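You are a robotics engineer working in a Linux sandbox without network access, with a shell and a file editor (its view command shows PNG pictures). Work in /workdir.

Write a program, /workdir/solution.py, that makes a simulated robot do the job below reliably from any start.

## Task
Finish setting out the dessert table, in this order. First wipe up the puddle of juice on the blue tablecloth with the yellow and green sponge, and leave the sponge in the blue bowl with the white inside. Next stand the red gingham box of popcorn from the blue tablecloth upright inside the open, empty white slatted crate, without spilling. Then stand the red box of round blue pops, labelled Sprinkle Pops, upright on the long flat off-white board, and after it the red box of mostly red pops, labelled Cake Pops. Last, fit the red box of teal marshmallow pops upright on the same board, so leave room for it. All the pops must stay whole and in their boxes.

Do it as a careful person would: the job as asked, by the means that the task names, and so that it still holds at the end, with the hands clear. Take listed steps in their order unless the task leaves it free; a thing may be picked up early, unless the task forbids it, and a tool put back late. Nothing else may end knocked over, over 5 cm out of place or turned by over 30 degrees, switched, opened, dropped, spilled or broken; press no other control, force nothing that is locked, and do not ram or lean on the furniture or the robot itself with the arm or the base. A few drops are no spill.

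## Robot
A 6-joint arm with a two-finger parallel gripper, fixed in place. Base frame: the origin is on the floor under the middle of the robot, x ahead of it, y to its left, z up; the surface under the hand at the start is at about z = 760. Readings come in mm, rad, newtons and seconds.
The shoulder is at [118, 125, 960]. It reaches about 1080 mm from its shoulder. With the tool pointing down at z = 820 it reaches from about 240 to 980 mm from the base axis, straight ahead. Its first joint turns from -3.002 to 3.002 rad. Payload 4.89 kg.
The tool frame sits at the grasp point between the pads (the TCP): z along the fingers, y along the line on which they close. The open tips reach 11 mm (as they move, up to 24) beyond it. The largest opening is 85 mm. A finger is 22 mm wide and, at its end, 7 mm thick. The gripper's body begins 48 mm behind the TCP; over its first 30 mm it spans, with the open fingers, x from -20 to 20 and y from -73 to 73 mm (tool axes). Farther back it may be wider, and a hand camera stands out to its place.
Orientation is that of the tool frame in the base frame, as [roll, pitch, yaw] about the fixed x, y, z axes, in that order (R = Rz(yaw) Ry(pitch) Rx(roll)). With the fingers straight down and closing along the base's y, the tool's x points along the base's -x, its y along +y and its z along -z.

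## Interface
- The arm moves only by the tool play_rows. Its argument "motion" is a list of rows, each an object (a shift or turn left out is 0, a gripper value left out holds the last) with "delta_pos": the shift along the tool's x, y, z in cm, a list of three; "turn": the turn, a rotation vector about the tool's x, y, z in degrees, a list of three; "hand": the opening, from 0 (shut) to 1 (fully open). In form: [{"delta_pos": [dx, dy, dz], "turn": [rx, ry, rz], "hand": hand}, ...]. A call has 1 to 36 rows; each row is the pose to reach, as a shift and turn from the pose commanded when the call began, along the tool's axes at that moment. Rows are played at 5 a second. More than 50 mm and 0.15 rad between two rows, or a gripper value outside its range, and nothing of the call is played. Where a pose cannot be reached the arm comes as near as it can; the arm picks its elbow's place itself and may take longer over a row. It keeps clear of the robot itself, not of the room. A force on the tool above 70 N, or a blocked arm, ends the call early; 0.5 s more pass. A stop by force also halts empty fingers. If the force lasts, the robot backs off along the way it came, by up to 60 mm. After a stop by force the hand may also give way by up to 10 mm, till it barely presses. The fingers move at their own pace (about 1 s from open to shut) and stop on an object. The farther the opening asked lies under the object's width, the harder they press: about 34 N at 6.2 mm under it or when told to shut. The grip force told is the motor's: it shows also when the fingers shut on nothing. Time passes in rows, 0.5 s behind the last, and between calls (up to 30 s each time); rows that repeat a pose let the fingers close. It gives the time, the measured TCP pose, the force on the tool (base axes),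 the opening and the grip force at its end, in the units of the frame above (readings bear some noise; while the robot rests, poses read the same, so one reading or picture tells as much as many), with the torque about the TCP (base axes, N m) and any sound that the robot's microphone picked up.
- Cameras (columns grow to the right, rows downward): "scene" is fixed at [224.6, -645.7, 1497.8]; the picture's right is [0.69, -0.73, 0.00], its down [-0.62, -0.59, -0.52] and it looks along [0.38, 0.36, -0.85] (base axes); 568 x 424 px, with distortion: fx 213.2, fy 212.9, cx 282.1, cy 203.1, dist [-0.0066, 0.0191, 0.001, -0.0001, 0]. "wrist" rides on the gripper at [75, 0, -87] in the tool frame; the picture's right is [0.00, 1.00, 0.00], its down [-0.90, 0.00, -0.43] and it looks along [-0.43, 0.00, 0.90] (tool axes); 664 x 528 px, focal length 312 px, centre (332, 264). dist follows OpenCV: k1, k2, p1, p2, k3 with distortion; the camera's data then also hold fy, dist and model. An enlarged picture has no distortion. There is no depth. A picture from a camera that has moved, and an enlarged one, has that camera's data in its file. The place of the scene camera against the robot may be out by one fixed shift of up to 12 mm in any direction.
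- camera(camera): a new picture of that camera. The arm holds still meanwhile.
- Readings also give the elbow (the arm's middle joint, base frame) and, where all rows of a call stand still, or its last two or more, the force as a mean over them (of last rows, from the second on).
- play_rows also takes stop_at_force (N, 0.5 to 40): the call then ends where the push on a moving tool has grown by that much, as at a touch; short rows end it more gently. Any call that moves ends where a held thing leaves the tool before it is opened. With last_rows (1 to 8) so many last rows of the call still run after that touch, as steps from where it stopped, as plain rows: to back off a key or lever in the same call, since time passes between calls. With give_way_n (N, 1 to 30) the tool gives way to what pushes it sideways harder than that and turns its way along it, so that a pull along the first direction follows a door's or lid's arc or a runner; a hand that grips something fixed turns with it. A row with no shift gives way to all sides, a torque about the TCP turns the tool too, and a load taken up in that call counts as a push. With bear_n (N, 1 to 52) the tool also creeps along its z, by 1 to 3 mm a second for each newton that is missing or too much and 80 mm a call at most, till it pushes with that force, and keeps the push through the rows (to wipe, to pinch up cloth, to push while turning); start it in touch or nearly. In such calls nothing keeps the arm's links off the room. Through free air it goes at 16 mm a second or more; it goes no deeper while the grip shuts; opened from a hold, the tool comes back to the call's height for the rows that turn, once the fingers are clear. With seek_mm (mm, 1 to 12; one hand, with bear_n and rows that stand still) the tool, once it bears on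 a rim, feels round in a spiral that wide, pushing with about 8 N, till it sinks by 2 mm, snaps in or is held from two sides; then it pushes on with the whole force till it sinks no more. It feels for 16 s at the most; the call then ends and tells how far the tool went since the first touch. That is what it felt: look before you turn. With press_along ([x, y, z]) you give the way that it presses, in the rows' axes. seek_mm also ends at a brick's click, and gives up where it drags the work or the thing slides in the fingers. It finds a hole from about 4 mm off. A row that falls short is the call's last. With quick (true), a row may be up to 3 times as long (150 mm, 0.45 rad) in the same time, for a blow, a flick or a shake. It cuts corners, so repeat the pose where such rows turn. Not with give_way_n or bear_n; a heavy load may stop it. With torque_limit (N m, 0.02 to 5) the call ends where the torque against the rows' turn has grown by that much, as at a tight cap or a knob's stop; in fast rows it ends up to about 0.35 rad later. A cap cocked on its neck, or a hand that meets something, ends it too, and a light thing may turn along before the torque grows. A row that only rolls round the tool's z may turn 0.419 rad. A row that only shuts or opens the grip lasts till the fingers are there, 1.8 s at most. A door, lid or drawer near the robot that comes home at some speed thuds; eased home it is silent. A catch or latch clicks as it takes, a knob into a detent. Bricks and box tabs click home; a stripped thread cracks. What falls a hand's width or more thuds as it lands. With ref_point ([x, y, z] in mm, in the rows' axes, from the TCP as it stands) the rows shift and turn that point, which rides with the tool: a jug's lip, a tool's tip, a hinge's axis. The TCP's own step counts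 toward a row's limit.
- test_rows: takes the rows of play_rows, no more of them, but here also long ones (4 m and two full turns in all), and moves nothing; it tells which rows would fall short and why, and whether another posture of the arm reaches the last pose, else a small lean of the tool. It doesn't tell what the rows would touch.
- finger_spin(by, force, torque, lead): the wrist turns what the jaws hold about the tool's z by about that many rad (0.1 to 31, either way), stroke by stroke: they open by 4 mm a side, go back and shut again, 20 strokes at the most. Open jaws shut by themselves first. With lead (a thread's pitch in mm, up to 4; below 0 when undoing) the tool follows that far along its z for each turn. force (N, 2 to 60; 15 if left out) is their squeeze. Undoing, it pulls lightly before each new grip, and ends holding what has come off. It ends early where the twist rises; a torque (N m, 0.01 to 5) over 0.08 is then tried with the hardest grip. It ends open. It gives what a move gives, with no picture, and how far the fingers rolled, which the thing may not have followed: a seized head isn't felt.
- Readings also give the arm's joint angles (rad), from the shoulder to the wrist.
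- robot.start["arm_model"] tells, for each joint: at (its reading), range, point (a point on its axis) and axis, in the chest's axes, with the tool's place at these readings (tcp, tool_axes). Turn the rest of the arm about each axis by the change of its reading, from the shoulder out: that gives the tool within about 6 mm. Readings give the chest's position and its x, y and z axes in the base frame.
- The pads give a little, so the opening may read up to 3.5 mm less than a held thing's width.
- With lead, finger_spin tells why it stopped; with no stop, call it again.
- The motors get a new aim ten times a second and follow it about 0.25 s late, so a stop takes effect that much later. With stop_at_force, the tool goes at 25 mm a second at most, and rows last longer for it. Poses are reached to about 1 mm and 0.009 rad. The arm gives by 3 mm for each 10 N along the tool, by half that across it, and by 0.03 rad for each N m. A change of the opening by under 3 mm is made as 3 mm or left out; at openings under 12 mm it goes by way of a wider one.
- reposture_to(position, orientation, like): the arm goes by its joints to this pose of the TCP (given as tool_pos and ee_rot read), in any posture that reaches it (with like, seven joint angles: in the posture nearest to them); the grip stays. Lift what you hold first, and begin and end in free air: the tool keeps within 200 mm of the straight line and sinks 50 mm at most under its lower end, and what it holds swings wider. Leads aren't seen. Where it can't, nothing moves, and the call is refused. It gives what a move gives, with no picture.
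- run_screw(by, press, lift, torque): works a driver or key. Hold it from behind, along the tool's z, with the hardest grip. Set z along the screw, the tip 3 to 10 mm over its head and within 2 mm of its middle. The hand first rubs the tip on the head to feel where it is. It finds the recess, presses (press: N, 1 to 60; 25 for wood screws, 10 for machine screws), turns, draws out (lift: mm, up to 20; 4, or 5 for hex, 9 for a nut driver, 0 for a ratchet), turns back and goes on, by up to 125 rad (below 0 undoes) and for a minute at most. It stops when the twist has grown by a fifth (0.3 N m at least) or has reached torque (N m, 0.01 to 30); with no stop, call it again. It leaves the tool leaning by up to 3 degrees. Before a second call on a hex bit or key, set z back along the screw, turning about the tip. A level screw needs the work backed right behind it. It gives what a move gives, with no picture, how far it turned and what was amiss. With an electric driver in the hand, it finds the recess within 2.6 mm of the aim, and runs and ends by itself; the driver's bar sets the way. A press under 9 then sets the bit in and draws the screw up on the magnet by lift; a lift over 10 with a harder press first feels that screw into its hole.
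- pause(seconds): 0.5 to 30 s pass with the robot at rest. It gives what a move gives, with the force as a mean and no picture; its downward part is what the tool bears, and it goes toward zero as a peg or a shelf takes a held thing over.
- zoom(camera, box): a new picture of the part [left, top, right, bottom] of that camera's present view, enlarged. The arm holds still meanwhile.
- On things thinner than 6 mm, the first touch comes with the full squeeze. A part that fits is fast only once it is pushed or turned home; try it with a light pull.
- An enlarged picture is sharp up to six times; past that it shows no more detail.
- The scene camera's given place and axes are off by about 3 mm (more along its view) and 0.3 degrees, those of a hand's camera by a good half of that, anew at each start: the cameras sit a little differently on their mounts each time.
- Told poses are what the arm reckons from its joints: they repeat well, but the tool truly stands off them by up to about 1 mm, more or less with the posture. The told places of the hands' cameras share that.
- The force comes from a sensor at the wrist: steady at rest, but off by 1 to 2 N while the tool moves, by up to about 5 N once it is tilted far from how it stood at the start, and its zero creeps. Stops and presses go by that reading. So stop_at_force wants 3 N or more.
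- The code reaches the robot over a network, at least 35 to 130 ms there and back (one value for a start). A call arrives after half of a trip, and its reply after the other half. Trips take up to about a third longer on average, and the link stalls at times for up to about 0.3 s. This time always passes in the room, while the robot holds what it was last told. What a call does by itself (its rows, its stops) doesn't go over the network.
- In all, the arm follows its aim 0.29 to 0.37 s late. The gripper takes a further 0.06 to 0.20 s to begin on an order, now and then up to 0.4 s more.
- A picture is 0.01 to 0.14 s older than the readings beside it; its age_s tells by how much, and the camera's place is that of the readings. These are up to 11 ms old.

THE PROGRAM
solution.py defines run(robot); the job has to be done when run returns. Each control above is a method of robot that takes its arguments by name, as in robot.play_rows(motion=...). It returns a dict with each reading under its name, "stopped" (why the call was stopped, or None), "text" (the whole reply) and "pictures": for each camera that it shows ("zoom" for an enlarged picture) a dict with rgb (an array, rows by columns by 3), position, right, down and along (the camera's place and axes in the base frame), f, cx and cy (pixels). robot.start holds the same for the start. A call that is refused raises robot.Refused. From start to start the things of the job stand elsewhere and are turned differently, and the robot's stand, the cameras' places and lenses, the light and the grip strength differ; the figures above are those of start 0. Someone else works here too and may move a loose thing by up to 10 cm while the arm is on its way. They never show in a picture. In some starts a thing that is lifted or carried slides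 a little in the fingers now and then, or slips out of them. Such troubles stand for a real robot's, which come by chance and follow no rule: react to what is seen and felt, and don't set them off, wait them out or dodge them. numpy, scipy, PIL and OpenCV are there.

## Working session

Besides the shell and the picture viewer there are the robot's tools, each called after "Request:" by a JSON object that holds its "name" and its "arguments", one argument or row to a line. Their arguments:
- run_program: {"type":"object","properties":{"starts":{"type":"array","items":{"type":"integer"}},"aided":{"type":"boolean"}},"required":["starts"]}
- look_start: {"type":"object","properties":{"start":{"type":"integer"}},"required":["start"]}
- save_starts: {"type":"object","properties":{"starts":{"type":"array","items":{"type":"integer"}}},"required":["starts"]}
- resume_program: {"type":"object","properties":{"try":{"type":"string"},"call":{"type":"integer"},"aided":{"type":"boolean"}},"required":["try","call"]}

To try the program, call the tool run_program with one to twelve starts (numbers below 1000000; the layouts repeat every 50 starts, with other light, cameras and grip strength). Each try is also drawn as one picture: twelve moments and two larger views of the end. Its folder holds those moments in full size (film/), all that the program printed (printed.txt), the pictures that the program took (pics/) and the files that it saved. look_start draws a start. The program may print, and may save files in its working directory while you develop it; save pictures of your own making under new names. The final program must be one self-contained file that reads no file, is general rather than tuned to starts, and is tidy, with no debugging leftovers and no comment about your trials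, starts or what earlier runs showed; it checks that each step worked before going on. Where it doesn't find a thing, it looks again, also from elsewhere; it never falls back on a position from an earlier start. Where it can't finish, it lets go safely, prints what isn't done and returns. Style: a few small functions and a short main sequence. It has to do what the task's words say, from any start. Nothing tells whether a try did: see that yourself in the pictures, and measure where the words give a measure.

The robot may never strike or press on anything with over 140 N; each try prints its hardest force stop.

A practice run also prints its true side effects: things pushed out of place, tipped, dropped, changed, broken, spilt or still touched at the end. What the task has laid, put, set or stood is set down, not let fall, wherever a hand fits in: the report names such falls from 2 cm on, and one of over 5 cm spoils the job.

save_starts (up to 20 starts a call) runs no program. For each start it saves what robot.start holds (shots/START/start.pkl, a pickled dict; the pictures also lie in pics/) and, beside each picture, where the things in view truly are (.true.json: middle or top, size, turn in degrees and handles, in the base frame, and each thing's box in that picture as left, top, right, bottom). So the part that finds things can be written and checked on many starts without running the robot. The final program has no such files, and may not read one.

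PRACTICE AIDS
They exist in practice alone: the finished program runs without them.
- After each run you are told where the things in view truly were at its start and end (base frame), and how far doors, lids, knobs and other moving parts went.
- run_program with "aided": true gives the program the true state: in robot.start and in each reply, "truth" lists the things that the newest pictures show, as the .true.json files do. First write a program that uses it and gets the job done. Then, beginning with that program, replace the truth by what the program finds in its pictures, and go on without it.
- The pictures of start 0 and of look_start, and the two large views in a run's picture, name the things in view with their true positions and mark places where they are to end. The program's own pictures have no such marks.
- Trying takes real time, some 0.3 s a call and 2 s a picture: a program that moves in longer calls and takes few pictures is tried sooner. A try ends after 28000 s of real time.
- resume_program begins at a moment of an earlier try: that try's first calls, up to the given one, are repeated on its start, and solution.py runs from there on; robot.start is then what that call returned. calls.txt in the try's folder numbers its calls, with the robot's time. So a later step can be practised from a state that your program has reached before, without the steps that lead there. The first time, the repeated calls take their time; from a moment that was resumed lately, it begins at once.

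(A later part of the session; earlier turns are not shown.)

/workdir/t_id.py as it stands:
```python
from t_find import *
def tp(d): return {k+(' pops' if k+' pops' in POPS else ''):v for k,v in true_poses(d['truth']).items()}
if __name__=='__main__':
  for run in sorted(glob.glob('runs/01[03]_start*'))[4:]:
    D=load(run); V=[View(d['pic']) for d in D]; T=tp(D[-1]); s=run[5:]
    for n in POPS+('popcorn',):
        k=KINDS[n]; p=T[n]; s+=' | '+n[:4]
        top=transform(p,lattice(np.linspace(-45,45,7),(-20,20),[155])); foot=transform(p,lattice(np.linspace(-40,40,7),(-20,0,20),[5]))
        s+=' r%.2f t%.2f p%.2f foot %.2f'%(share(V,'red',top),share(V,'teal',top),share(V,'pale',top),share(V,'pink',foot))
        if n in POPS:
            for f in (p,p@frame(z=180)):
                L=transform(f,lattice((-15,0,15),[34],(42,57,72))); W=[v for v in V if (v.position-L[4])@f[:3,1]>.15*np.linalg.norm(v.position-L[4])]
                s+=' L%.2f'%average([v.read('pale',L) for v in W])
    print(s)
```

```bash
cd /workdir; cat src/b_see.py
```

```text
# ---------------------------------------------------------------- seeing

# The right half of the open hand in the wrist picture, in focal lengths from its centre.
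HAND_OUTLINE = np.array([(0, 188), (85, 188), (125, 215), (140, 175), (98, 105), (100, 38),
                         (135, 38), (185, 100), (215, 120), (400, 120), (900, 900), (0, 900)]) / 312


class View:
    """A wrist picture as colour masks that can be read at points in space."""

    def __init__(self, picture, load=None):
        self.position = np.array(picture['position'], float)
        self.axes = np.array([picture[axis] for axis in ('right', 'down', 'along')], float)
        self.focal, self.centre = picture['f'], np.array([picture['cx'], picture['cy']])
        r, g, b = cv2.split(cv2.GaussianBlur(np.float32(picture['rgb']), (0, 0), 0.7) + 4)
        least, most = np.minimum(np.minimum(r, g), b), np.maximum(np.maximum(r, g), b)
        masks = {
            'solid': (r > 0.45 * b) | (g > 0.78 * b) | (g < 1.35 * r),
            'red': (r > np.minimum(1.7 * g, g + 80)) & (r > 1.4 * b),
            'green': (g > 1.15 * r) & (g > 1.15 * b),
            'teal': (g > 1.25 * r) & (g > 0.8 * b) & (b > 0.9 * g),
            'pale': (least > 0.6 * most) & (most > 70),
            'pink': (r > 1.1 * g) & (r < 1.9 * g) & (b > 0.85 * g) & (b < 1.4 * g),
            'gingham': cv2.morphologyEx(np.uint8((r > 1.15 * g) & (b > 0.9 * g) & (r > b)),
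                                        cv2.MORPH_CLOSE, np.ones((11, 11))),
            'bright': 2.5 * np.log((least + 10) / (262 - least)),
        }
        masks['popcorn'] = (masks['solid'] + masks['gingham']) / 2
        hand = np.zeros(r.shape, np.uint8)
        for side in (-1, 1):
            outline = HAND_OUTLINE * (side, 1) * self.focal + self.centre
            cv2.fillPoly(hand, [np.int32(outline)], 1)
        if load is not None:
            cv2.fillConvexPoly(hand, cv2.convexHull(np.int32(self.pixels(load))), 1)
        self.masks = {name: cv2.GaussianBlur(np.float32(mask), (0, 0), 0.6)
                      for name, mask in masks.items()}
        for mask in self.masks.values():
            mask[hand > 0] = np.nan
        self.masks['redness'] = cv2.GaussianBlur(np.clip(2.5 * (r - g) / (r + g), 0, 1), (0, 0), 2)

    def pixels(self, points):
        local = (points - self.position) @ self.axes.T
        pixels = local[..., :2] / np.maximum(local[..., 2:], 1e-3) * self.focal + self.centre
        return np.where(local[..., 2:] > 0, np.clip(pixels, -9999, 9999), -9999)

    def read(self, shade, points):
        """The mask's values at the points; NaN out of the picture or behind hand and load."""
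        pixels = np.float32(self.pixels(points)).reshape(-1, points.shape[-2], 2)
        values = cv2.remap(self.masks[shade], pixels, None, cv2.INTER_LINEAR, borderValue=np.nan)
        return values.reshape(points.shape[:-1])


def average(values, axis=None, prior=1e-6):
    """The mean of the values that are known, drawn towards 0 where they are few."""
    return np.nansum(values, axis) / (np.isfinite(values).sum(axis) + prior)


def share(views, shade, points):
    return average([view.read(shade, points) for view in views])


def facing(views, point, direction, least):
    """The views that look at a point from about this direction."""
    sights = [view.position - point for view in views]
    return [view for view, sight in zip(views, sights)
            if sight @ direction > least * np.linalg.norm(sight)]


def layer(views, shade, height):
    """What each view shows on the level plane at this height over the table."""
    return np.array([view.read(shade, GRID + (0, 0, height)) for view in views])


def tablecloth(views):
    """Maps of where the cloth is bare, and of the whole table."""
    bare = np.fmin.reduce(layer(views, 'solid', 0)) < 0.5
    patches, _ = ndimage.label(ndimage.binary_opening(bare, iterations=2))
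    largest = patches == np.argmax(np.bincount(patches[patches > 0], minlength=1))
    table = np.zeros(bare.shape, np.uint8)
    cv2.fillConvexPoly(table, cv2.convexHull(cv2.findNonZero(np.uint8(largest))), 1)
    return bare, table > 0


def level(x0, x1, y0, y1, z):
    return np.array([(x0, y0, z), (x1, y0, z), (x1, y1, z), (x0, y1, z)], float)


def sides(length, width, low, high):
    ring = level(-length / 2, length / 2, -width / 2, width / 2, 0)
    return [np.array([a, b, b, a]) + np.outer((low, low, high, high), (0, 0, 1))
            for a, b in zip(ring, np.roll(ring, -1, axis=0))]


def faces(name):
    """The polygons that show in a thing's shade, anticlockwise as seen from outside."""
    length, width, height = KINDS[name].size
    x, y = length / 2, width / 2
    if name in POPS:
        return sides(length, width, 0, STRIPE[0]) + sides(length, width, STRIPE[1], height)
    if name == 'bowl':
        angles = np.linspace(0, 2 * np.pi, 40, endpoint=False)
        return [np.c_[x * np.cos(angles), y * np.sin(angles), np.full(40, height)]]
    if name == 'crate':
        return [level(-x, x, -y, CRATE_WALL - y, height), level(-x, x, y - CRATE_WALL, y, height),
                level(-x, CRATE_WALL - x, -y, y, height), level(x - CRATE_WALL, x, -y, y, height)]
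    top = [level(-x, x, -y, y, height)]
    return top if name == 'sponge' else top + sides(length, width, 0, height)


def edge_points(name):
    """Points on the faces' edges, each with the way inwards, the room there and the normal."""
    found = []
    for face in faces(name):
        normal = np.cross(face[1] - face[0], face[2] - face[1])
        normal /= np.linalg.norm(normal)
        for a, b in zip(face, np.roll(face, -1, axis=0)):
            length = np.linalg.norm(b - a)
            inwards = np.cross(normal, b - a) / length
            room = ((face - a) @ inwards).max() / 2
            count = round(length / max(12, KINDS[name].size[0] / 20))
            found += [(a + (b - a) * (k + 0.5) / count, inwards, [room], normal)
                      for k in range(count if length > CRATE_WALL else 0)]
    return [np.array(column) for column in zip(*found)]


EDGES = {name: edge_points(name) for name in KINDS}


def match(name, poses, views, blur):
    """For each pose, how well the shade steps across the thing's visible edges."""
    points, inwards, room, normals = EDGES[name]
    depth = blur * (np.arange(len(points))[:, None] % 3 + 1) / 3
    inner = transform(poses, points + inwards * np.minimum(depth, room))
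    outer = transform(poses, points - inwards * depth)
    steps = []
    for view in views:
        sight = view.position - inner
        towards = (sight * (normals @ np.swapaxes(poses[:, :3, :3], 1, 2))).sum(-1)
        step = view.read(KINDS[name].shade, inner) - view.read(KINDS[name].shade, outer)
        step[towards < 0.15 * np.linalg.norm(sight, axis=-1)] = np.nan
        steps.append(np.clip(step, -1, 1))
    return average(np.hstack(steps), axis=1, prior=12)


def fit(name, pose, views, blurs=(12, 12, 6, 6, 3, 3, 2)):
    """Slide and turn a standing thing until it matches the views; its pose and match."""
    notches = np.array([0, -1, 1, -2, 2])
    for blur in blurs:
        step = notches * blur / 3
        turns = [0] if name == 'bowl' else np.degrees(step / (KINDS[name].size[0] / 2))
        poses = pose @ offsets(lattice(step, step, [0]), turns, 'z')
        pose = poses[np.argmax(match(name, poses, views, blur))]
    return pose, match(name, pose[None], views, 6)[0]


def hints(name, views):
    """A map of the table in which the thing stands out, and whether it does so as a ring."""
    height = KINDS[name].size[2]
    if name in POPS:
        low, stripe, high = (layer(views, 'red', z) for z in (20, 57, 93))
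        return average(np.minimum(low, high) - stripe, axis=0).clip(0), True
    if name == 'popcorn':
        prism = np.vstack([layer(views, 'solid', z) for z in (0, 50, 100, height)])
        return tablecloth(views)[1] & (np.fmin.reduce(prism) > 0.5), False
    plane = layer(views, KINDS[name].shade, height)
    least = np.fmin.reduce(plane)
    return np.where(np.isfinite(least), least, np.nanmedian(least)), name == 'crate'


def candidates(name, views, free, count):
    """The poses in the free cells at which the thing's outline best fits its map."""
    plane, ring = hints(name, views)
    length, width, _ = KINDS[name].size
    span = np.arange(-(length // 1.6 // CELL), length // 1.6 // CELL + 1) * CELL
    best, best_yaw = np.full(plane.shape, -np.inf), np.zeros(plane.shape)
    for yaw in [0] if name == 'bowl' else np.arange(0, 180, 900 / length):
        x, y, _ = (lattice(span, span, [0]) @ frame(z=yaw)[:3, :3]).T
        outside = np.maximum(abs(x) - length / 2, abs(y) - width / 2)
        if name == 'bowl':
            outside = np.hypot(x, y) - length / 2
        plus = abs(outside + 5) < 6 if ring else abs(outside + 10) < 10
        minus = ~plus & (abs(outside + 5) < 18 if ring else abs(outside - 8) < 8)
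        kernel = (plus / plus.sum() - minus / minus.sum()).reshape(len(span), -1)
        response = cv2.filter2D(np.float32(plane), -1, np.float32(kernel))
        best_yaw[response > best] = yaw
        best = np.maximum(best, response)
    best[~free] = -np.inf
    peaks = np.argwhere((best == ndimage.maximum_filter(best, 9)) & np.isfinite(best))
    peaks = sorted(map(tuple, peaks), key=lambda cell: -best[cell])[:count]
    return [frame(GRID[cell], z=best_yaw[cell]) for cell in peaks]


def core(name, pose):
    """Points well inside a thing: as long as it stands there, they hide the cloth."""
    length, width, height = KINDS[name].size
    if name == 'bowl':
        return transform(pose, lattice((-75, 0, 75), (-75, 0, 75), [height]))
    heights = (12, 25, height - 25, height - 12) if name in BOXES else [height]
    along, across = np.linspace(-1, 1, 5), np.linspace(-1, 1, 3)
    return transform(pose, lattice(along * (length / 2 - 9), across * (width / 2 - 9), heights))


def likeness(name, pose, views):
    """From 0 to 1: how far a thing of the right shape also has the right colours."""
    if name in POPS:
        return 1
    if name == 'popcorn':
        return min(1, gingham_rim(pose, views) / 0.5)
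    return share(views, 'green' if name == 'sponge' else 'pale', core(name, pose))


def flavour(name, pose, views):
    """How well the pops over a box suit a name: the cake pops are red, the marshmallows teal."""
    top = transform(pose, lattice(np.linspace(-45, 45, 7), (-20, 20), [155]))
    red, teal = share(views, 'red', top), share(views, 'teal', top)
    return (0.15 - red - teal, red, teal)[POPS.index(name)]


def gingham_rim(pose, views):
    """The share of gingham seen where the upper walls of the popcorn box should be."""
    length, width, height = KINDS['popcorn'].size
    rim = np.vstack([lattice(np.linspace(-40, 40, 7), (-width / 2, width / 2), [height - 12]),
                     lattice((-length / 2, length / 2), np.linspace(-20, 20, 5), [height - 12])])
    return share(views, 'gingham', transform(pose, rim))


def label_forward(pose, views):
    """The pose of a pop box, turned half round if need be so that its label faces +y."""
    def label_seen(pose):
        label = transform(pose, lattice((-15, 0, 15), [34], (42, 57, 72)))
        return average([view.read('pale', label) - 0.4
                        for view in facing(views, label[4], pose[:3, 1], 0.15)])
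    return max((pose, pose @ frame(z=180)), key=label_seen)


def juice(views, where):
    """The cells of the largest patch of juice among the table cells given."""
    pink = average(layer(views, 'pink', 0), axis=0) > 0.5
    patches, count = ndimage.label(ndimage.binary_opening(pink & where))
    if not count:
        return np.zeros_like(where)
    return patches == np.argmax(np.bincount(patches[patches > 0]))


class Hold:
    """A thing in the hand; a box's near end is watched to tell how it slides."""

    def __init__(self, name, origin, hand, view):
        self.name, self.origin = name, origin
        self.grip = self.planned = np.linalg.inv(origin) @ hand
        length, width, height = KINDS[name].size
        end = -np.sign(self.grip[0, 2]) * length / 2
        margin = -3 if name == 'popcorn' else 10
        self.face = np.random.default_rng(0).uniform(
            (end, -width / 2 - margin, -margin), (end, width / 2 + margin, height + margin - 2), (1200, 3))
        near = (abs(self.face[:, 1]) < width / 2 + 4) & (self.face[:, 2] > -8)
        self.pattern = near * view.read('redness', transform(origin, self.face))

    def corners(self, hand):
        length, width, height = KINDS[self.name].size
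        return transform(hand @ np.linalg.inv(self.grip), lattice(
            (-length / 2 - 4, length / 2 + 4), (-width / 2 - 4, width / 2 + 4), (-4, height + 4)))

    def likeness(self, view, poses):
        """For each pose of the box, how well its end correlates with its first picture."""
        seen = view.read('redness', transform(poses, self.face))
        a, b = (values - average(values, axis=1)[:, None]
                for values in (seen + 0 * self.pattern, self.pattern + 0 * seen))
        return average(a * b, 1, 20) / np.sqrt(average(a * a, 1) * average(b * b, 1) + 1e-9)

    def follow(self, view, hand):
        """Bring the grip up to date from a picture; whether the thing was recognised."""
        if self.name not in BOXES:
            return True
        pivot = frame(self.grip[:3, 3])
        before = hand @ np.linalg.inv(self.grip) @ pivot
        slides = offsets(lattice(range(-12, 13, 4), [0], range(-36, 9, 4)), range(-26, 27, 2), 'y')
        for step in (2, 1, 1, 0.5, 0.5, 0):
            cost = 0.002 * np.linalg.norm(slides[:, :3, 3], axis=1) + 0.05 * abs(slides[:, 0, 2])
            likeness = self.likeness(view, before @ slides @ np.linalg.inv(pivot))
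            best = np.argmax(likeness - cost)
            shifts = np.arange(-2, 3) * step
            slides = offsets(lattice(shifts, [0], shifts), shifts * 0.7, 'y') @ slides[best]
        if recognised := likeness[best] > 0.55:
            self.grip = pivot @ np.linalg.inv(before @ slides[0]) @ hand
        return recognised

    def slid(self):
        """Whether the thing has slid so far that it should be taken anew."""
        return (np.linalg.norm((self.grip - self.planned)[:3, 3]) > 10
                or np.linalg.norm(turn_between(self.grip, self.planned)) > 10)
```

```bash
cd /workdir; cat src/c_plan.py
```

```text
# ---------------------------------------------------------------- room to move

def balls(low, high, radius):
    """Rows of x, y, z and radius that roughly fill a block."""
    axes = [np.linspace(a + radius, b - radius,
                        int(np.ceil((b - a - 2 * radius) / max(1.3 * radius, 12))) + 1)
            if b - a > 2 * radius else [(a + b) / 2] for a, b in zip(low, high)]
    return lattice(*axes, [radius])


FINGER = np.vstack([balls((-11, 42, -26), (11, 52, 15), 5), balls((-18, 40, -48), (18, 68, -24), 12)])
HAND = np.vstack([
    FINGER, FINGER * (1, -1, 1, 1),
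    balls((-20, -73, -90), (20, 73, -48), 12),       # knuckles
    balls((-30, -38, -110), (37, 38, -84), 12),      # body
    balls((-38, -38, -170), (38, 38, -80), 38),
    balls((-57, -15, -115), (-35, 15, -77), 8),      # plug
    balls((35, -8, -125), (70, 8, -100), 8),         # bracket
    balls((62, -15, -116), (98, 15, -80), 15)])      # camera
LINK_RADII = (65, 55, 45, 45, 45, 45, 45, 45, 50, 45, 45, 46, 45, 46, 42, 42)
MAST = np.array([-75, -169])
UP = np.array([0, 0, 1.0])
STANDOFF = 120
HOVER = 20
DETOURS = ((0, 110), (0, 70, 140), (0, -45, 45, -90, 90), (0, -45, 45, -90, 90), (0, -25, 25),
           (0, 0.15, 0.3, 0.4, 0.5, 0.6, 0.7), (0, 25, 50, 90, 135, 165, 195))


class Linkage:
    """The arm's joint angles and links for a tool pose, with the elbow up."""

    def __init__(self, start):
        model = start['arm_model']
        joints, across = np.array(model['point']), np.array(model['axis'][1])
        along = np.array(model['tool_axes'][2])
        self.upper = np.linalg.norm(np.cross(joints[3] - joints[1], across))
        self.fore = np.linalg.norm(np.cross(joints[4] - joints[3], across))
        self.side = (joints[5] - joints[0]) @ across
        self.wrist = np.linalg.norm(np.cross(joints[6] - joints[5], along))
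        self.hand = (model['tcp'] - joints[5]) @ along
        self.limits = np.delete(np.array(model['range']), 2, axis=0)

    def solve(self, poses):
        """Joint angles, the slack left in the joints (as a length) and points along the links."""
        x, z = poses[:, :3, 0], poses[:, :3, 2]
        flange = poses[:, :3, 3] - self.hand * z - BASE
        pan = (np.arctan2(flange[:, 1], flange[:, 0])
               - np.arcsin(np.minimum(1, self.side / np.hypot(flange[:, 0], flange[:, 1]))))
        out = np.c_[np.cos(pan), np.sin(pan), 0 * pan]
        across = np.cross(UP, out)
        link = np.cross(z, across)
        link /= np.linalg.norm(link, axis=1, keepdims=True)
        wrist = flange - self.wrist * link - self.side * across
        reach = np.linalg.norm(wrist, axis=1)
        bend = np.arccos(np.clip((reach ** 2 - self.upper ** 2 - self.fore ** 2)
                                 / (2 * self.upper * self.fore), -1, 1))
        tilt = (np.arctan2((wrist * out).sum(1), wrist[:, 2])
                - np.arctan2(self.fore * np.sin(bend), self.upper + self.fore * np.cos(bend)))
        pitch = tilt + bend + np.arctan2(link[:, 2], (link * out).sum(1))
        swivel = np.arccos((z * across).sum(1))
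        roll = np.arctan2((np.cross(x, link) * z).sum(1), -(link * x).sum(1))
        angles = np.c_[pan, tilt, bend, pitch, swivel, roll]
        spare = np.c_[angles - self.limits[:, 0], self.limits[:, 1] - angles,
                      2.75 - bend, np.sin(swivel) - 0.25].min(axis=1)
        slack = np.minimum(200 * spare, self.upper + self.fore - reach)
        elbow = self.upper * (np.sin(tilt)[:, None] * out + np.cos(tilt)[:, None] * UP)
        points = [*np.linspace(elbow, wrist, 9), wrist - 15 * across, wrist + 60 * across,
                  wrist + self.side * across - 15 * link, flange - 50 * link,
                  flange - 15 * z, flange + 35 * z, flange + 80 * z]
        return angles, slack, np.stack(points, axis=1) + BASE


def outside(name, pose, points):
    """How far points lie outside a thing's outline as seen from above; negative within."""
    length, width, _ = KINDS[name].size
    local = abs((points - pose[:3, 3]) @ pose[:3, :2])
    if name == 'bowl':
        return np.linalg.norm(local, axis=-1) - length / 2
    beyond = local - (length / 2, width / 2)
    return np.linalg.norm(beyond.clip(0), axis=-1) + beyond.max(axis=-1).clip(max=0)


def distance(name, pose, points):
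    """How far points lie from a standing thing, pops included; bowl and crate are hollow."""
    kind = KINDS[name]
    flat = outside(name, pose, points)
    above = points[..., 2] - pose[2, 3] - kind.size[2]
    if name in ('bowl', 'crate'):
        flat = np.maximum(flat, -flat - CRATE_WALL + (0.45 * above.clip(max=0) if name == 'bowl' else 0))
    apart = np.hypot(flat.clip(0), above.clip(0))
    if kind.heads:
        local = (points - pose[:3, 3]) @ pose[:3, :3]
        beyond = local - local.clip(np.min(kind.heads, axis=0), np.max(kind.heads, axis=0))
        apart = np.minimum(apart, np.linalg.norm(beyond, axis=-1) - HEAD_RADIUS)
    return apart


def cargo(name, grip):
    """Balls that stand for a held thing, in the tool's frame."""
    length, width, height = KINDS[name].size
    filled = np.vstack([balls((-length / 2, -width / 2, 0), (length / 2, width / 2, height), 14),
                        *[(*head, HEAD_RADIUS) for head in KINDS[name].heads]])
    return np.c_[transform(np.linalg.inv(grip), filled[:, :3]), filled[:, 3]]


def first(option):
    return option[0]


def risk(clearance):
    return np.exp(-np.maximum(clearance, -60) / 12)


class World:
    """What is known of the table, and the room that it leaves the arm."""

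    def __init__(self, start):
        self.linkage = Linkage(start)
        self.things, self.done, self.views = {}, set(), []
        self.puddle = np.zeros(RANGE.shape, bool)
        self.to_clutter = np.full(RANGE.shape, 1000.0)

    def resting(self, name, pose):
        """The pose at the height of whatever carries the thing there."""
        home = HOMES.get(name)
        inside = home in self.things and outside(home, self.things[home], pose[:3, 3]) < -15
        return lifted(pose, TABLE + (KINDS[home].floor if inside else 0) - pose[2, 3])

    def find(self, name):
        """The pose of the best likeness of a thing in the views, or None."""
        best, best_score = None, KINDS[name].least
        free = RANGE < (900 if name in HOMES else 1150)
        if HOMES.get(name) in self.things:
            free |= outside(HOMES[name], self.things[HOMES[name]], GRID) < 0
        for other in set(BOXES) & set(self.things):
            free &= outside(other, self.things[other], GRID) > 22
        for guess in candidates(name, self.views, free, 14 if name in BOXES else 7):
            pose, score = fit(name, self.resting(name, guess), self.views)
            score *= likeness(name, pose, self.views)
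            if score > best_score:
                best, best_score = pose, score
        return best

    def name_pops(self):
        """The pop boxes are alike in shape: share out their names by the pops' colours."""
        names = [name for name in POPS if name not in self.done]
        poses = [self.things.pop(name) for name in names if name in self.things]
        order = max(itertools.permutations(names, len(poses)), key=lambda order: sum(
            flavour(name, pose, self.views) for name, pose in zip(order, poses)))
        for name, pose in zip(order, poses):
            self.things[name] = label_forward(fit(name, pose, self.views)[0], self.views)

    def update(self, views):
        """Find all that isn't put away yet; whatever else covers the cloth is clutter."""
        self.views = views
        self.done -= set(self.moved(views))
        kept = self.done | {HOMES[name] for name in self.done if name in HOMES}
        self.things = {name: pose for name, pose in self.things.items() if name in kept}
        for name in KINDS:
            if name not in self.things and (pose := self.find(name)) is not None:
                self.things[name] = pose
        self.name_pops()
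        bare, table = tablecloth(views)
        covered = table & ~bare
        for name, pose in self.things.items():
            covered &= outside(name, pose, GRID) > (4 if name in ('board', 'crate') else 10)
        self.puddle = juice(views, covered & self.isolated(covered))
        covered &= ~ndimage.binary_dilation(self.puddle, iterations=3)
        clutter = ndimage.binary_opening(covered, np.ones((5, 5)))
        self.to_clutter = ndimage.distance_transform_edt(~clutter) * CELL

    @staticmethod
    def isolated(covered):
        """The cells of patches that are of a puddle's size and within easy reach."""
        patches, _ = ndimage.label(ndimage.binary_opening(covered, np.ones((5, 5))))
        area = np.bincount(patches.ravel())[patches] * CELL ** 2
        return (area > 2000) & (area < 22000) & (RANGE < 850)

    def moved(self, views):
        """The things through which the cloth now shows."""
        gone = []
        for name, pose in self.things.items():
            points = core(name, pose)
            seen = [1 - view.read('solid', points) for view in facing(views, points[-1], UP, 0.6)]
            if not (name == 'sponge' and name in self.done) and average(seen, prior=4) > 0.17:
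                gone.append(name)
        return gone

    def missing(self):
        names = [name for name in KINDS if name not in self.things]
        return names + (['juice'] if 'juice' not in self.done and not self.puddle.any() else [])

    def room(self, poses, skip=None, grip=None):
        """The least gap at each pose; `skip` is the thing reached for, or held by `grip`."""
        angles, slack, links = self.linkage.solve(poses)
        carried = HAND if grip is None else np.vstack([HAND, cargo(skip, grip)])
        points = np.concatenate([links, transform(poses, carried[:, :3])], axis=1)
        radii = np.broadcast_to(np.r_[LINK_RADII, carried[:, 3]], points.shape[:2])
        over = points[..., 2] - radii - TABLE
        gaps = np.linalg.norm(points[..., :2] - MAST, axis=-1) - radii
        gaps -= np.where(points[..., 2] > 1310, 45, 10)
        for part in (slice(len(LINK_RADII)), slice(len(LINK_RADII) + 2 * len(FINGER),
                                                   len(LINK_RADII) + len(HAND))):
            gaps[:, part] = np.minimum(gaps[:, part], over[:, part] + 10)
        near = over < 260
        gaps[near] = np.minimum(gaps[near], self.apart(points[near], skip) - radii[near])
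        slack[1:][abs(np.diff(angles[:, 5])) > 1] = -100
        return np.minimum(gaps.min(axis=1), slack + 15)

    def apart(self, points, skip):
        """How far points lie from the nearest thing on the table."""
        cells = np.rint((points - GRID[0, 0])[:, :2] / CELL).clip(0, np.array(RANGE.shape) - 1)
        above = (points[:, 2] - TABLE - CLUTTER_HEIGHT).clip(0)
        return np.min([np.hypot(self.to_clutter[tuple(cells.astype(int).T)], above)]
                      + [distance(name, pose, points) for name, pose in self.things.items()
                         if name not in (skip, 'board')], axis=0)

    def clearance(self, way, *load):
        return self.room(np.array(subdivide(way, 25)), *load).min()

    def swing(self, a, b):
        """A way from one pose to another that goes round the base."""
        ends = []
        for pose, angles in zip((a, b), self.linkage.solve(np.array([a, b]))[0]):
            offset, heading = pose[:3, 3] - BASE, bearing(pose[:3, 1]) - 90
            heading += 360 * round((np.degrees(angles[0] - angles[5]) - heading) / 360)
            lean = np.degrees(np.arctan2(-pose[2, 0], -pose[2, 2]))
            ends.append(np.array([np.hypot(*offset[:2]), bearing(offset), pose[2, 3], heading, lean]))
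        count = int((abs(ends[1] - ends[0]) * (1, 12, 1, 4, 4)).max() / 30) + 2
        return [a] + [tool(polar(*at[:3]), *at[3:]) for at in np.linspace(*ends, count)[1:-1]] + [b]

    def judge(self, way, *load):
        """What a way costs for being tight, and whether it is free. A load costs for being
        high as well, since that is where a slip does harm."""
        way = np.array(subdivide(way, 25))
        room = self.room(way, *load)
        cost = risk(2 * room - 22).sum() / 5
        if load:
            drops = way[1:, 2, 3] - load[1][2, 3] - TABLE
            steps = np.linalg.norm(np.diff(way[:, :3, 3], axis=0), axis=1)
            harm = np.interp(drops, (30, 70, 270), (0, 0.006, 0.01))
            cost += steps @ harm * (1 if load[0] in BOXES else 0.2)
        return cost, room.min() > min(0, room[0] - 2)

    def route(self, a, b):
        """A way for the empty hand: up, backing out first if need be, across and down."""
        ways = []
        for out, z in itertools.product((a, backed(a, 100)), (1140, 1080, 1020, 960, 0)):
            way = [a, out, *self.swing(*(lifted(end, max(0, z - end[2, 3])) for end in (out, b))), b]
            cost, free = self.judge(way)
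            ways.append((not free, cost + 0.05 * len(ways), way))
        blocked, _, way = min(ways, key=lambda option: option[:2])
        return None if blocked else way

    def detour(self, a, b, back, lead, x, y, turn, share, rise):
        """A low way for a load. It backs out, bulges and turns aside on the way, rises after a
        share of it and ends with a straight lead."""
        low = max(a[2, 3], b[2, 3] + HOVER)
        out = backed(lifted(a, 10), back) if back else a
        entry = frame(lead * np.cross(UP, b[:3, 1])) @ b
        path = self.swing(*(lifted(end, max(0, low - end[2, 3])) for end in (out, entry)))
        for k, bulge in enumerate(np.sin(np.linspace(0, np.pi, len(path)))):
            at = path[k][:3, 3]
            path[k] = frame(at + bulge * np.array([x, y, 0]), z=bulge * turn) @ frame(-at) @ path[k]
        path.append(lifted(b, low - b[2, 3]))
        k = int(share * len(path))
        return [a, out, *path[:k + 1], *[lifted(pose, rise) for pose in path[k:]], b]

    def haul(self, a, b, name, grip):
        """The cost and the poses of the best way found for a load, by varying a detour."""
        @functools.cache
        def cost(settings):
            tightness, free = self.judge(self.detour(a, b, *settings), name, grip)
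            return not free, tightness

        found = []
        for rise in (0, 165):
            settings = (0, 0, 0, 0, 0, 0, rise)
            for k, values in 3 * list(enumerate(DETOURS)):
                settings = min((settings[:k] + (value,) + settings[k + 1:] for value in values), key=cost)
            found.append(settings)
        best = min(found, key=cost)
        return (np.inf, None) if cost(best)[0] else (cost(best)[1], self.detour(a, b, *best))

    def access(self, name, pose, grip):
        """The room that the open hand has on its way to or from a thing that stands at a pose."""
        then = copy.copy(self)
        then.things = {**self.things, name: pose}
        clear = backed(pose @ grip, STANDOFF)
        return min(then.clearance([pose @ grip, clear], name),
                   then.clearance([clear, lifted(clear, 100)]))


def parking(world, hand, hold):
    """The place on the cloth straight below a load, if it can be left there; else None."""
    pose = hand @ np.linalg.inv(hold.planned)
    spot = frame((*pose[:2, 3], TABLE), z=bearing(pose[:3, 0]))
    length, width, _ = KINDS[hold.name].size
    outline = transform(spot, lattice((-length / 2, 0, length / 2), (-width / 2, 0, width / 2), [0]))
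    free = (all(outside(name, other, outline).min() > 8 for name, other in world.things.items())
            and world.clearance([hand, spot @ hold.planned], hold.name, hold.planned) > 5
            and world.access(hold.name, spot, hold.planned) > 5)
    return spot if free else None


def grips(name):
    """Tool poses in a thing's own frame, each with a cost. Boxes are pinched near the rim,
    which is as deep as the pads reach, and from an end, under the pops."""
    length, _, height = KINDS[name].size
    if name == 'sponge':
        options = [(abs(lean) / 200 + abs(x) / 150, (x, 0, 30), lean)
                   for lean in range(-40, 50, 10) for x in (0, -18, 18)]
    elif name == 'popcorn':
        options = [(0, (0, 0, height - 19), 15), (0.02, (-5, 0, height - 16), 25)]
        options += [(0.1, (22 - length / 2, 0, height - 16), lean) for lean in (25, 35, 45)]
    else:
        options = [(0, (21 - length / 2, 0, height - 15), lean) for lean in range(45, 85, 5)]
    heads = np.reshape(KINDS[name].heads, (-1, 3))
    for (cost, point, lean), end in itertools.product(options, (0, 180)):
        grip = frame(z=end) @ tool(point, 0, lean)
        hand = transform(np.array([backed(grip, d) for d in (0, 15, 30, 60)]), HAND[:, :3])
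        apart = np.linalg.norm(hand[..., None, :] - heads, axis=-1) - HAND[:, 3:] - HEAD_RADIUS
        if apart.min(initial=60) > 3:
            yield cost + risk(2 * apart.min(initial=60)), grip


def spots(world, name):
    """The poses in which a thing may be left, each with a cost. The sponge may go in end first.
    Pop boxes stand across the board, side by side, and its middle is kept for the last."""
    if name == 'sponge':
        places = lattice([0], range(0, 360, 30), (0, -20, 20))
    elif name == 'popcorn':
        places = lattice((0, -90, 90), (90, -90, 0, 180), [0])
    else:
        places = lattice([0] if name == POPS[-1] else (-118, 118), (90, -90), [0])
    home, floor = world.things[HOMES[name]], KINDS[HOMES[name]].floor
    return [(abs(tilt) / 150, home @ frame((x, 0, floor), y=tilt, z=yaw))
            for x, yaw, tilt in places]


def plan(world, name):
    """The grip and the spot for a thing that leave the most room from start to end."""
    takes = []
    for cost, grip in grips(name):
        room = world.access(name, world.things[name], grip)
        takes += [(cost + risk(room), grip)] if room > 0 else []
    options = {}
    for cost, grip in sorted(takes, key=first)[:10]:
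        for index, (extra, spot) in enumerate(spots(world, name)):
            over = lifted(spot @ grip, KINDS[HOMES[name]].size[2] + HOVER)
            room = min(world.access(name, spot, grip), world.clearance([over, spot @ grip], name, grip))
            if room > 0:
                option = (cost + extra + risk(room), grip, spot)
                options.setdefault((index, grip[1, 1] > 0), []).append(option)
    plans = [(cost + world.haul(world.things[name] @ grip, spot @ grip, name, grip)[0] / 4, grip, spot)
             for cost, grip, spot in sorted((min(alike, key=first) for alike in options.values()),
                                            key=first)[:4]]
    cost, grip, spot = min(plans, key=first, default=(np.inf, None, None))
    if cost == np.inf:
        raise Trouble(f'there is no room to move the {name}')
    return grip, spot


def plan_wipe(world, grip):
    """To-and-fro strokes over the puddle, turned the way that leaves the most room."""
    cells = GRID[world.puddle]
    best = (np.inf, None)
    for yaw in range(0, 360, 15):
        middle = frame(cells.mean(axis=0), z=yaw)
        local = transform(np.linalg.inv(middle), cells)
        low, high = local.min(axis=0), local.max(axis=0)
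        inset = min(32, (high - low)[0] / 2)
        lanes = np.linspace(low[0] + inset, high[0] - inset, 2 + int((high - low)[0] / 130))
        way = [middle @ frame((x, y, 0)) @ grip
               for x in lanes for y in (low[1] - 8, high[1] + 8, low[1] - 8)]
        clearance = world.clearance([lifted(way[0], 60), *way, lifted(way[-1], 60)], 'sponge', grip)
        roll = world.linkage.solve(way[0][None])[0][0, 5]
        if clearance > 0:
            best = min(best, (risk(clearance) + 0.02 * abs(roll), way), key=first)
    if best[1] is None:
        raise Trouble('there is no room to wipe')
    return best[1]
```

```bash
cd /workdir; cat src/d_act.py; cat dbg.py
```

```text
# ---------------------------------------------------------------- moving

class Arm:
    """The robot, driven by poses in the base frame."""

    def __init__(self, robot):
        self.robot, self.reading, self.hold = robot, robot.start, None

    @property
    def pose(self):
        roll, pitch, yaw = np.degrees(self.reading['ee_rot'])
        return frame(self.reading['tool_pos'], x=roll, y=pitch, z=yaw)

    def look(self):
        picture = self.robot.camera(camera='wrist')['pictures']['wrist']
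        return View(picture, self.hold.corners(self.pose) if self.hold else None)

    def play(self, poses, opening=None, **options):
        """One call of rows; whether it was stopped early."""
        rows = [{'delta_pos': list(transform(np.linalg.inv(self.pose), pose[None, :3, 3])[0] / 10),
                 'turn': list(turn_between(self.pose, pose))} for pose in poses]
        if opening is not None:
            rows = [{**row, 'hand': opening / OPEN} for row in rows]
        self.reading = self.robot.play_rows(motion=rows, **options)
        if self.hold and self.reading['gripper_force'] < 2.5:
            self.reading = {**self.robot.pause(seconds=1), 'stopped': self.reading['stopped']}
        if self.hold and self.reading['gripper_force'] < 2.5:
            name, self.hold = self.hold.name, None
            raise Trouble(f'the {name} slipped out of the fingers')
        return bool(self.reading['stopped'])

    def glide(self, way, speed, **options):
        """Go through the poses with a soft start and end; whether it was stopped early."""
        way = [self.pose, *way]
        marks = np.cumsum([0] + [gap(a, b) + 1e-3 for a, b in zip(way, way[1:])])
        calls = int(np.ceil(marks[-1] / speed / 6))
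        count = int(np.ceil(marks[-1] / speed / calls * 5)) + 2
        pace = np.minimum(np.minimum(np.arange(count), np.arange(count)[::-1]) + 1, 3)
        for call in range(calls):
            along = (call + np.cumsum(pace) / pace.sum()) / calls * marks[-1]
            places = np.interp(along, marks, np.arange(len(way))).clip(max=len(way) - 1 - 1e-9)
            if self.play([blend(way[int(k)], way[int(k) + 1], k % 1) for k in places], **options):
                return True
        return False

    def move(self, *way, speed=220, **options):
        stopped = self.glide(way, speed, **options)
        if stopped or gap(self.pose, way[-1]) > 20:
            raise Trouble(f"the arm did not get through ({self.reading['stopped'] or 'fell short'})")

    def feel(self, pose, speed):
        """Go towards a pose until something is touched; whether it was."""
        return self.glide([pose], speed, stop_at_force=4.5)

    def squeeze(self, opening, force):
        """Close step by step until the grip is firm enough, and no firmer."""
        for step in range(5):
            self.play([self.pose], opening - 3.05 * step)
            if self.reading['gripper_force'] >= force:
                break
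        return self.reading['gripper_force'] > force / 2

    def release(self):
        self.hold = None
        self.play([self.pose], OPEN)


def travel(arm, world, pose):
    way = world.route(arm.pose, pose)
    if way is None:
        raise Trouble('there is no free way for the arm')
    arm.move(*way[1:])


def withdraw(arm, world, name):
    """Draw the open fingers straight back from a thing."""
    for reach in range(STANDOFF, 20, -20):
        if world.clearance([backed(arm.pose, 10), backed(arm.pose, reach)], name) > 0:
            return arm.move(backed(arm.pose, reach), speed=80)


def look_over(arm, world, attempt):
    """Pictures of the table from a near and a far arc; each attempt uses other places."""
    travel(arm, world, tool(polar(400, 0, 1220), 0, -25))
    views = [arm.look()]
    table = tablecloth(views)[1]
    ahead = bearing(GRID[table & (RANGE < RANGE[table].min() + 60)].mean(axis=0) - BASE)
    ahead += (0, 9, -5)[attempt % 3]
    inset = (0, 50, 25)[attempt % 3]
    poses = [tool(polar(450 + inset, ahead + turn, 1220), ahead + turn, -5)
             for turn in (-35, -5, 25, 55)]
    poses += [tool(polar(790 - inset, ahead + turn, 1200), ahead + turn + 190, -28)
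              for turn in (32, 12, -8, -28)]
    for pose in poses:
        if way := world.route(arm.pose, pose):
            arm.glide(way[1:], 220)
            views.append(arm.look())
    return views


def survey(arm, world, attempt):
    for again in range(3):
        world.update(look_over(arm, world, attempt + again))
        if not world.missing():
            return
    raise Trouble(f"not found: {', '.join(world.missing())}")


def check_table(arm, world):
    """A new picture, in which all must still stand where it was."""
    view = arm.look()
    moved = [name for name in world.moved([view]) if not (arm.hold and name == arm.hold.name)]
    if moved:
        raise Trouble(f'the {moved[0]} is no longer where it was')
    return view


def sight(arm, world, name, close_views):
    """Look at a thing from where the hand is, and bring its pose up to date."""
    close_views.append(check_table(arm, world))
    known = world.things[name]
    close, score = fit(name, known, close_views)
    if score < 0.25 or gap(close, known) > 70 or np.linalg.norm((close - known)[:3, 3]) > 20:
        raise Trouble(f'the {name} is no longer where it was')
    joint = fit(name, known, close_views + world.views, (6, 3, 3, 2))[0]
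    apart = abs((close - joint)[:3, 3] @ joint[:3, :3])
    world.things[name] = joint if apart[0] < 9 and apart[1] < 6 else close


# ---------------------------------------------------------------- the job

def pick(arm, world, name, grip):
    """Close in on a thing, looking again on the way, and grip it."""
    take = world.things[name] @ grip
    stops = [d for d in (230, 120) if d == 120 or world.clearance([backed(take, d), take], name) > 15]
    travel(arm, world, backed(take, stops[0]))
    close_views = []
    for stop in stops[1:] + [55]:
        sight(arm, world, name, close_views)
        arm.move(backed(world.things[name] @ grip, stop), speed=120)
    sight(arm, world, name, close_views)
    arm.move(world.things[name] @ grip, speed=25, stop_at_force=7)
    firm = arm.squeeze(43, 7) if name == 'sponge' else arm.squeeze(KINDS[name].size[1] - 1, 18)
    if not firm:
        raise Trouble(f'the fingers missed the {name}')
    view = arm.look()
    arm.hold = Hold(name, world.things.pop(name), arm.pose, view)


def carry(arm, world, spot):
    """Take the load to just over a spot, checking the hold after each leg. Near the table a box
    goes slowly, so that the hand would not run into it after a slip."""
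    hold = arm.hold
    way = world.haul(arm.pose, spot @ hold.planned, hold.name, hold.planned)[1]
    if way is None:
        raise Trouble(f'there is no free way for the {hold.name}')
    ceiling = TABLE + hold.planned[2, 3] + 2 * HOVER if hold.name in BOXES else 0
    for low, stretch in itertools.groupby(subdivide(way[:-1], 30)[1:], lambda at: at[2, 3] < ceiling):
        stretch = list(stretch)
        for leg in np.array_split(stretch, len(stretch) // (6 if low else 12) + 1):
            sag = max(0, landing(spot, hold)[0][2, 3] - way[-1][2, 3])
            pace = {'speed': 45, 'stop_at_force': 7} if low else {'speed': 120}
            arm.move(*[lifted(pose, sag) for pose in leg], **pace)
            held_well = hold.follow(check_table(arm, world), arm.pose) and not hold.slid()
            if not held_well and parking(world, arm.pose, hold) is not None:
                raise Trouble(f'the {hold.name} slid in the fingers')


def wipe(arm, world):
    """Rub the held sponge over the puddle until no juice shows."""
    grip = arm.hold.grip
    around = ndimage.binary_dilation(world.puddle, iterations=10)
    for _ in range(4):
        way = plan_wipe(world, grip)
        carry(arm, world, way[0] @ np.linalg.inv(grip))
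        if not arm.feel(lifted(way[0], -12), 12):
            raise Trouble('the sponge did not meet the table')
        for stroke in np.reshape(way, (-1, 3, 4, 4)):
            rise = arm.pose[2, 3] - stroke[0][2, 3]
            arm.glide([lifted(pose, rise) for pose in stroke], 70, bear_n=6,
                      press_along=list(-arm.pose[2, :3]))
        middle = frame(GRID[around].mean(axis=0), z=bearing(way[0][:3, 1]) - 90)
        carry(arm, world, middle @ tool((60, 0, 240), 0) @ np.linalg.inv(grip))
        world.puddle = juice([check_table(arm, world)], around)
        if world.puddle.sum() * CELL ** 2 < 100:
            world.done.add('juice')
            return
    raise Trouble('some juice is left')


def landing(spot, hold):
    """Tool poses from the touch of a box's lowest edge until it stands flat on the spot.
    A box that has pivoted in the pads is rolled back upright on that edge."""
    attitude = spot[:3, :3] @ hold.planned[:3, :3]
    turn = hold.planned[:3, :3] @ hold.grip[:3, :3].T
    tilt = np.degrees(np.arctan2(turn[0, 2], turn[2, 2]))
    edge = np.array([np.sign(tilt) * KINDS[hold.name].size[0] / 2, 0, 0])
    way = []
    for angle in np.linspace(tilt, 0, 6):
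        pose = spot @ frame(edge, y=angle) @ frame(-edge) @ hold.grip
        pose[:3, :3] = attitude
        way.append(pose)
    return way


def set_down(arm, world, spot):
    """Lower the load on a spot until it is borne, and let go."""
    hold = arm.hold
    for _ in range(4):
        way, grip = landing(spot, hold), hold.grip
        arm.move(lifted(way[0], max(8, arm.pose[2, 3] - way[0][2, 3])), speed=60)
        touched = arm.feel(lifted(way[0], 8), 25) or arm.feel(lifted(way[0], -14), 10)
        early = arm.pose[2, 3] - way[0][2, 3]
        hold.follow(arm.look(), arm.pose)
        if gap(hold.grip, grip) < 22 and early < 35 and (touched or hold.name == 'sponge'):
            break
    else:
        raise Trouble(f'the {hold.name} would not go down on its spot')
    if gap(way[0], way[-1]) > 6:
        arm.glide([lifted(pose, early - 1) for pose in way[1:]], 15, stop_at_force=15)
    arm.release()
    world.things[hold.name] = spot
    withdraw(arm, world, hold.name)


def confirm(world, name, view):
    """See that a thing stands upright and well within its home."""
    pose, home = world.things[name], HOMES[name]
    if name == 'popcorn':
        there = gingham_rim(pose, [view]) > 0.15
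    else:
        pose, score = fit(name, pose, [view])
        there = score > 0.3
    if not there or outside(home, world.things[home], pose[:3, 3]) > -45:
        raise Trouble(f'the {name} is not seen standing on its spot')
    world.things[name] = pose
    world.done.add(name)


def put_away(arm, world, name):
    grip, spot = plan(world, name)
    pick(arm, world, name, grip)
    if name == 'sponge' and 'juice' not in world.done:
        wipe(arm, world)
    carry(arm, world, spot)
    set_down(arm, world, spot)
    confirm(world, name, check_table(arm, world))


def stand_back(arm, world):
    """Raise the hand high over the board and the crate, and see that all is still in place."""
    ahead = bearing((world.things['board'] + world.things['crate'])[:3, 3] / 2 - BASE)
    travel(arm, world, tool(polar(780, ahead, 1200), ahead + 190, -28))
    check_table(arm, world)


def let_go(arm, world, name):
    """Set down what is held, below the hand or where it came from, and draw the hand clear."""
    for _ in range(3):
        try:
            if not arm.hold:
                arm.release()
                return withdraw(arm, world, name)
            spot = parking(world, arm.pose, arm.hold)
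            if spot is None:
                carry(arm, world, spot := arm.hold.origin)
            return set_down(arm, world, spot)
        except (Trouble, arm.robot.Refused) as trouble:
            print(f'While letting go: {trouble}.')


def run(robot):
    arm, world = Arm(robot), World(robot.start)
    for attempt in range(12):
        name = None
        try:
            survey(arm, world, attempt)
            for name in HOMES:
                if name not in world.done:
                    put_away(arm, world, name)
            name = None
            stand_back(arm, world)
            print('The dessert table is set out.')
            return
        except (Trouble, robot.Refused) as trouble:
            print(f'Looking again: {trouble}.')
            if name:
                let_go(arm, world, name)
    print('Not done:', ', '.join(name for name in ('juice', *HOMES) if name not in world.done))


# ---- development logging
import pickle as _pk, traceback as _tb, time as _t
_F=open('log.txt','w')
def _log(*a): print(*a,file=_F,flush=True)
def _p(p): return '(%.0f %.0f %.0f %.1f)'%(*p[:3,3],bearing(p[:3,0]))
_n=[0]
_look=Arm.look
def look(self):
    r=self.robot.camera(camera='wrist'); _n[0]+=1
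    _pk.dump(dict(pic=r['pictures']['wrist'],pose=self.pose,tag='',hold=self.hold and (self.hold.name,self.hold.grip),truth=r.get('truth')),open('d%03d.pkl'%_n[0],'wb'))
    _log('  look',_n[0])
    return View(r['pictures']['wrist'],self.hold.corners(self.pose) if self.hold else None)
Arm.look=look
_play=Arm.play
def play(self,poses,opening=None,**o):
    try: return _play(self,poses,opening,**o)
    finally:
        r=self.reading
        if opening is not None or o or r['stopped']: _log('   play',len(poses),opening,{k:v for k,v in o.items() if k!='press_along'},np.round(r['tool_pos'],1),'F',np.round(r['ft_force'],1),'w',r['gripper_width'],r['gripper_force'],(r['stopped'] or '')[:70])
Arm.play=play
def _wrap(owner,name,show):
    f=owner[name] if isinstance(owner,dict) else getattr(owner,name)
    def g(*a,**k):
        try: r=f(*a,**k)
        except Trouble as e: _log('TROUBLE in',name,e); raise
        _log(name,show(r,*a)); return r
    if isinstance(owner,dict): owner[name]=g
    else: setattr(owner,name,g)
_G=globals()
def _upd(r,w,v):
    _pk.dump((w.things,w.puddle,w.to_clutter),open('w%03d.pkl'%_n[0],'wb'))
    return ' '.join(n[:4]+_p(p) for n,p in w.things.items())+' puddle %d'%(w.puddle.sum()*16)
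_wrap(World,'update',_upd)
_wrap(_G,'plan',lambda r,w,n:'%s lean %.0f x %.0f spot %s access %.0f %.0f'%(n,np.degrees(np.arctan2(-r[0][2,0],-r[0][2,2])),r[0][0,3],_p(r[1]),w.access(n,w.things[n],r[0]),w.access(n,r[1],r[0])))
_wrap(_G,'sight',lambda r,a,w,n,c:n+_p(w.things[n])+' close %s %.2f'%(lambda p,q:(_p(p),q))(*fit(n,w.things[n],c)))
_wrap(_G,'confirm',lambda r,w,n,v:n+_p(w.things[n])+' %.2f'%(gingham_rim(w.things[n],[v]) if n=='popcorn' else fit(n,w.things[n],[v])[1]))
def _fol(r,h,v,hand):
    d=h.planned@np.linalg.inv(h.grip)
    m=(h.planned-h.grip)[:3,3]
    return '%d x%.1f z%.1f tilt %.1f like %.2f'%(r,m[0],m[2],np.degrees(np.arctan2(d[0,2],d[2,2])),h.likeness(v,(hand@np.linalg.inv(h.grip))[None])[0])
_wrap(Hold,'follow',_fol)
def _mv(r,w,views):
    return ' '.join('%s %.2f/%d'%(n[:3],average(s,prior=4),np.isfinite(s).sum()) for n,p in w.things.items() for s in [[1-v.read('solid',core(n,p)) for v in facing(views,core(n,p)[-1],UP,0.6)]] if average(s,prior=4)>0.04)
_wrap(World,'moved',_mv)
_wrap(_G,'juice',lambda r,*a:r.sum()*16)
for _k in ('travel','set_down','pick','withdraw','wipe','carry'): _wrap(_G,_k,lambda r,a,*b:'done t=%.0f'%a.reading['time'])
```

```bash
cd /workdir; cat t_pop.py; echo ------; cat t_world.py; echo -----; cat tl.py; echo; ls runs; nproc; free -g | head -2
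```

```text
from t_all import *
import main,re
ld=lambda run,k:pickle.load(open(f'{run}/d{k:03d}.pkl','rb'))
def sights(pat):
    for run in sorted(glob.glob(pat)):
        k=0; last={}; L=open(run+'/log.txt').read().split('\n'); picked=set(); sv=None
        for l in L:
            if l.startswith('  look'): k=int(l.split()[1])
            if l.startswith('update'): sv=list(range(k-8,k+1))
            m=re.match(r'plan (.*?) lean',l)
            if m: name=m[1]; ks=[]
            if l.startswith(('sight','TROUBLE in sight')): ks.append(k)
            if l.startswith(('pick done','TROUBLE in pick')) and name not in picked:
                yield run,name,sv,ks
                if l.startswith('pick done'): picked.add(name)
if __name__=='__main__':
  full=main.EDGES['popcorn']; keep=full[3][:,2]<0.5
  for run,n,sv,ks in sights('runs/01[568]_start*'):
    if n!='popcorn': continue
    T=world_of(int(run.split('start')[1])%50).things[n]; V=[View(ld(run,k)['pic']) for k in sv]; C=[View(ld(run,k)['pic']) for k in ks]; s=run[5:]
    for E in (full,[c[keep] for c in full]):
        main.EDGES['popcorn']=E; p,q=fit(n,T@frame((5,-4,0),z=3),V); s+=' || %.2f %s'%(q,err(n,p,T))
        for j in (1,len(C)): c,q=fit(n,p,C[:j]); s+=' %.2f %s'%(q,err(n,c,T))
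    print(s.replace(', ',','))
------
from t_id import *
np.set_printoptions(precision=1,suppress=True,linewidth=200)
from t_show import mont
ims=[]
for run in sorted(glob.glob(sys.argv[1])):
    D=load(run); T=tp(D[-1]); w=World(pickle.load(open('shots/0/start.pkl','rb'))); t0=time.time(); w.update([View(d['pic']) for d in D])
    print(run[5:],'%.0fs'%(time.time()-t0),w.missing(),w.puddle.sum()*16,max(np.linalg.norm((w.things[n]-T[n])[:2,3]) for n in w.things if n in T).round(1),[round(np.trace(w.things[n].T@T[n])*0+w.things[n][:3,1]@T[n][:3,1]) for n in POPS],w.moved(w.views))
    ims.append(np.uint8(np.dstack([w.puddle,w.to_clutter==0,np.any([outside(n,p,GRID)<0 for n,p in w.things.items()],0)])*255)[::-1,::-1])
    s=''
    for n in HOMES:
        t0=time.time()
        try: grip,spot=plan(w,n)
        except Trouble as e: s+=' FAIL '+n; continue
        take=w.things[n]@grip; leave=spot@grip; c,way=w.route(take,leave,n,grip); loc=np.linalg.inv(w.things[HOMES[n]])@spot
        s+=' | %s lean %.0f x%.0f at %.0f/%.0f c %.0f %.0f %.0f rise %.0f %.1fs'%(n[:4],np.degrees(np.arctan2(-grip[2,0],-grip[2,2])),grip[0,3],loc[0,3],bearing(loc[:3,0]),w.clearance([backed(take,120),take],n),w.clearance(way,n,grip),w.clearance([leave,backed(leave,90)],n),way[1][2,3]-take[2,3],time.time()-t0)
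        w.things.pop(n)
        if n=='sponge': s+=' wipe %.0f'%w.clearance(plan_wipe(w,grip),n,grip)
        w.things[n]=spot
    print(s)
mont(ims,cols=4,scale=.75)
-----
import json,cv2,numpy as np,pickle
def load(p):
    p=p[:-4] if p.endswith('.png') else p
    d=json.load(open(p+'.json'))
    for k in('position','right','down','along'): d[k]=np.array(d[k],float)
    d['rgb']=cv2.imread(p+'.png')[:,:,::-1].copy(); return d
def ray(c,x,y):
    r=c['right']*(x-c['cx'])/c['f']+c['down']*(y-c['cy'])/c['f']+c['along']; return r/np.linalg.norm(r)
def onz(c,x,y,z):
    r=ray(c,x,y); return c['position']+r*(z-c['position'][2])/r[2]
def tri(*obs):
    A=np.zeros((3,3));b=np.zeros(3)
    for c,x,y in obs:
        r=ray(c,x,y);M=np.eye(3)-np.outer(r,r);A+=M;b+=M@c['position']
    return np.linalg.solve(A,b)
def uv(p): return np.round([(p[0]-p[1])/2**.5,(p[0]+p[1])/2**.5,p[2]],1)
def truth(i):
    T={}
    for c in ('scene','wrist'):
        for t in json.load(open(f'shots/{i}/pics/000_{c}.true.json'))['things']:
            T.setdefault(t['name'],t)
    return T
NAMES={'sponge':'sponge','gingham popcorn box':'popcorn','sprinkle pop box':'sprinkle','cake pop box':'cake','marshmallow pop box':'marshmallow','long white board':'board','spare bowl':'bowl'}
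def true_poses(T):
    from base import upright
    out={}
    for n,m in NAMES.items():
        if n not in T: continue
        t=T[n]; c=t.get('centre',t.get('top'))
        if m=='sponge' and 'corners' in t:
            C=np.array(t['corners'])[:,:2]; d=max(C[1]-C[0],C[2]-C[1],key=np.linalg.norm); yaw=np.degrees(np.arctan2(d[1],d[0]))
        else: yaw=t.get('yaw',0)+180
        out[m]=upright((c[0],c[1],t.get('foot_top_z',[760])[0]),yaw)
    if 'board' in out: out['crate']=out['board']@upright((-180-227.7,-(996.3-958.8),0),-22.5)
    return out

004_start14
005_start0
006_start49
007_start106
007_start128
007_start159
007_start68
008_start4
009_start1
010_start100
010_start102
010_start103
010_start104
010_start105
010_start107
010_start108
010_start110
011_start100
011_start102
011_start104
012_start100
012_start102
012_start104
013_start103
013_start105
013_start106
013_start128
013_start14
013_start159
013_start49
013_start68
014_start105
015_start105
016_start100
016_start103
016_start104
016_start106
016_start27
016_start68
017_start100
018_start100
018_start104
2
               total        used        free      shared  buff/cache   available
Mem:               3           0           3           0           0           3
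```

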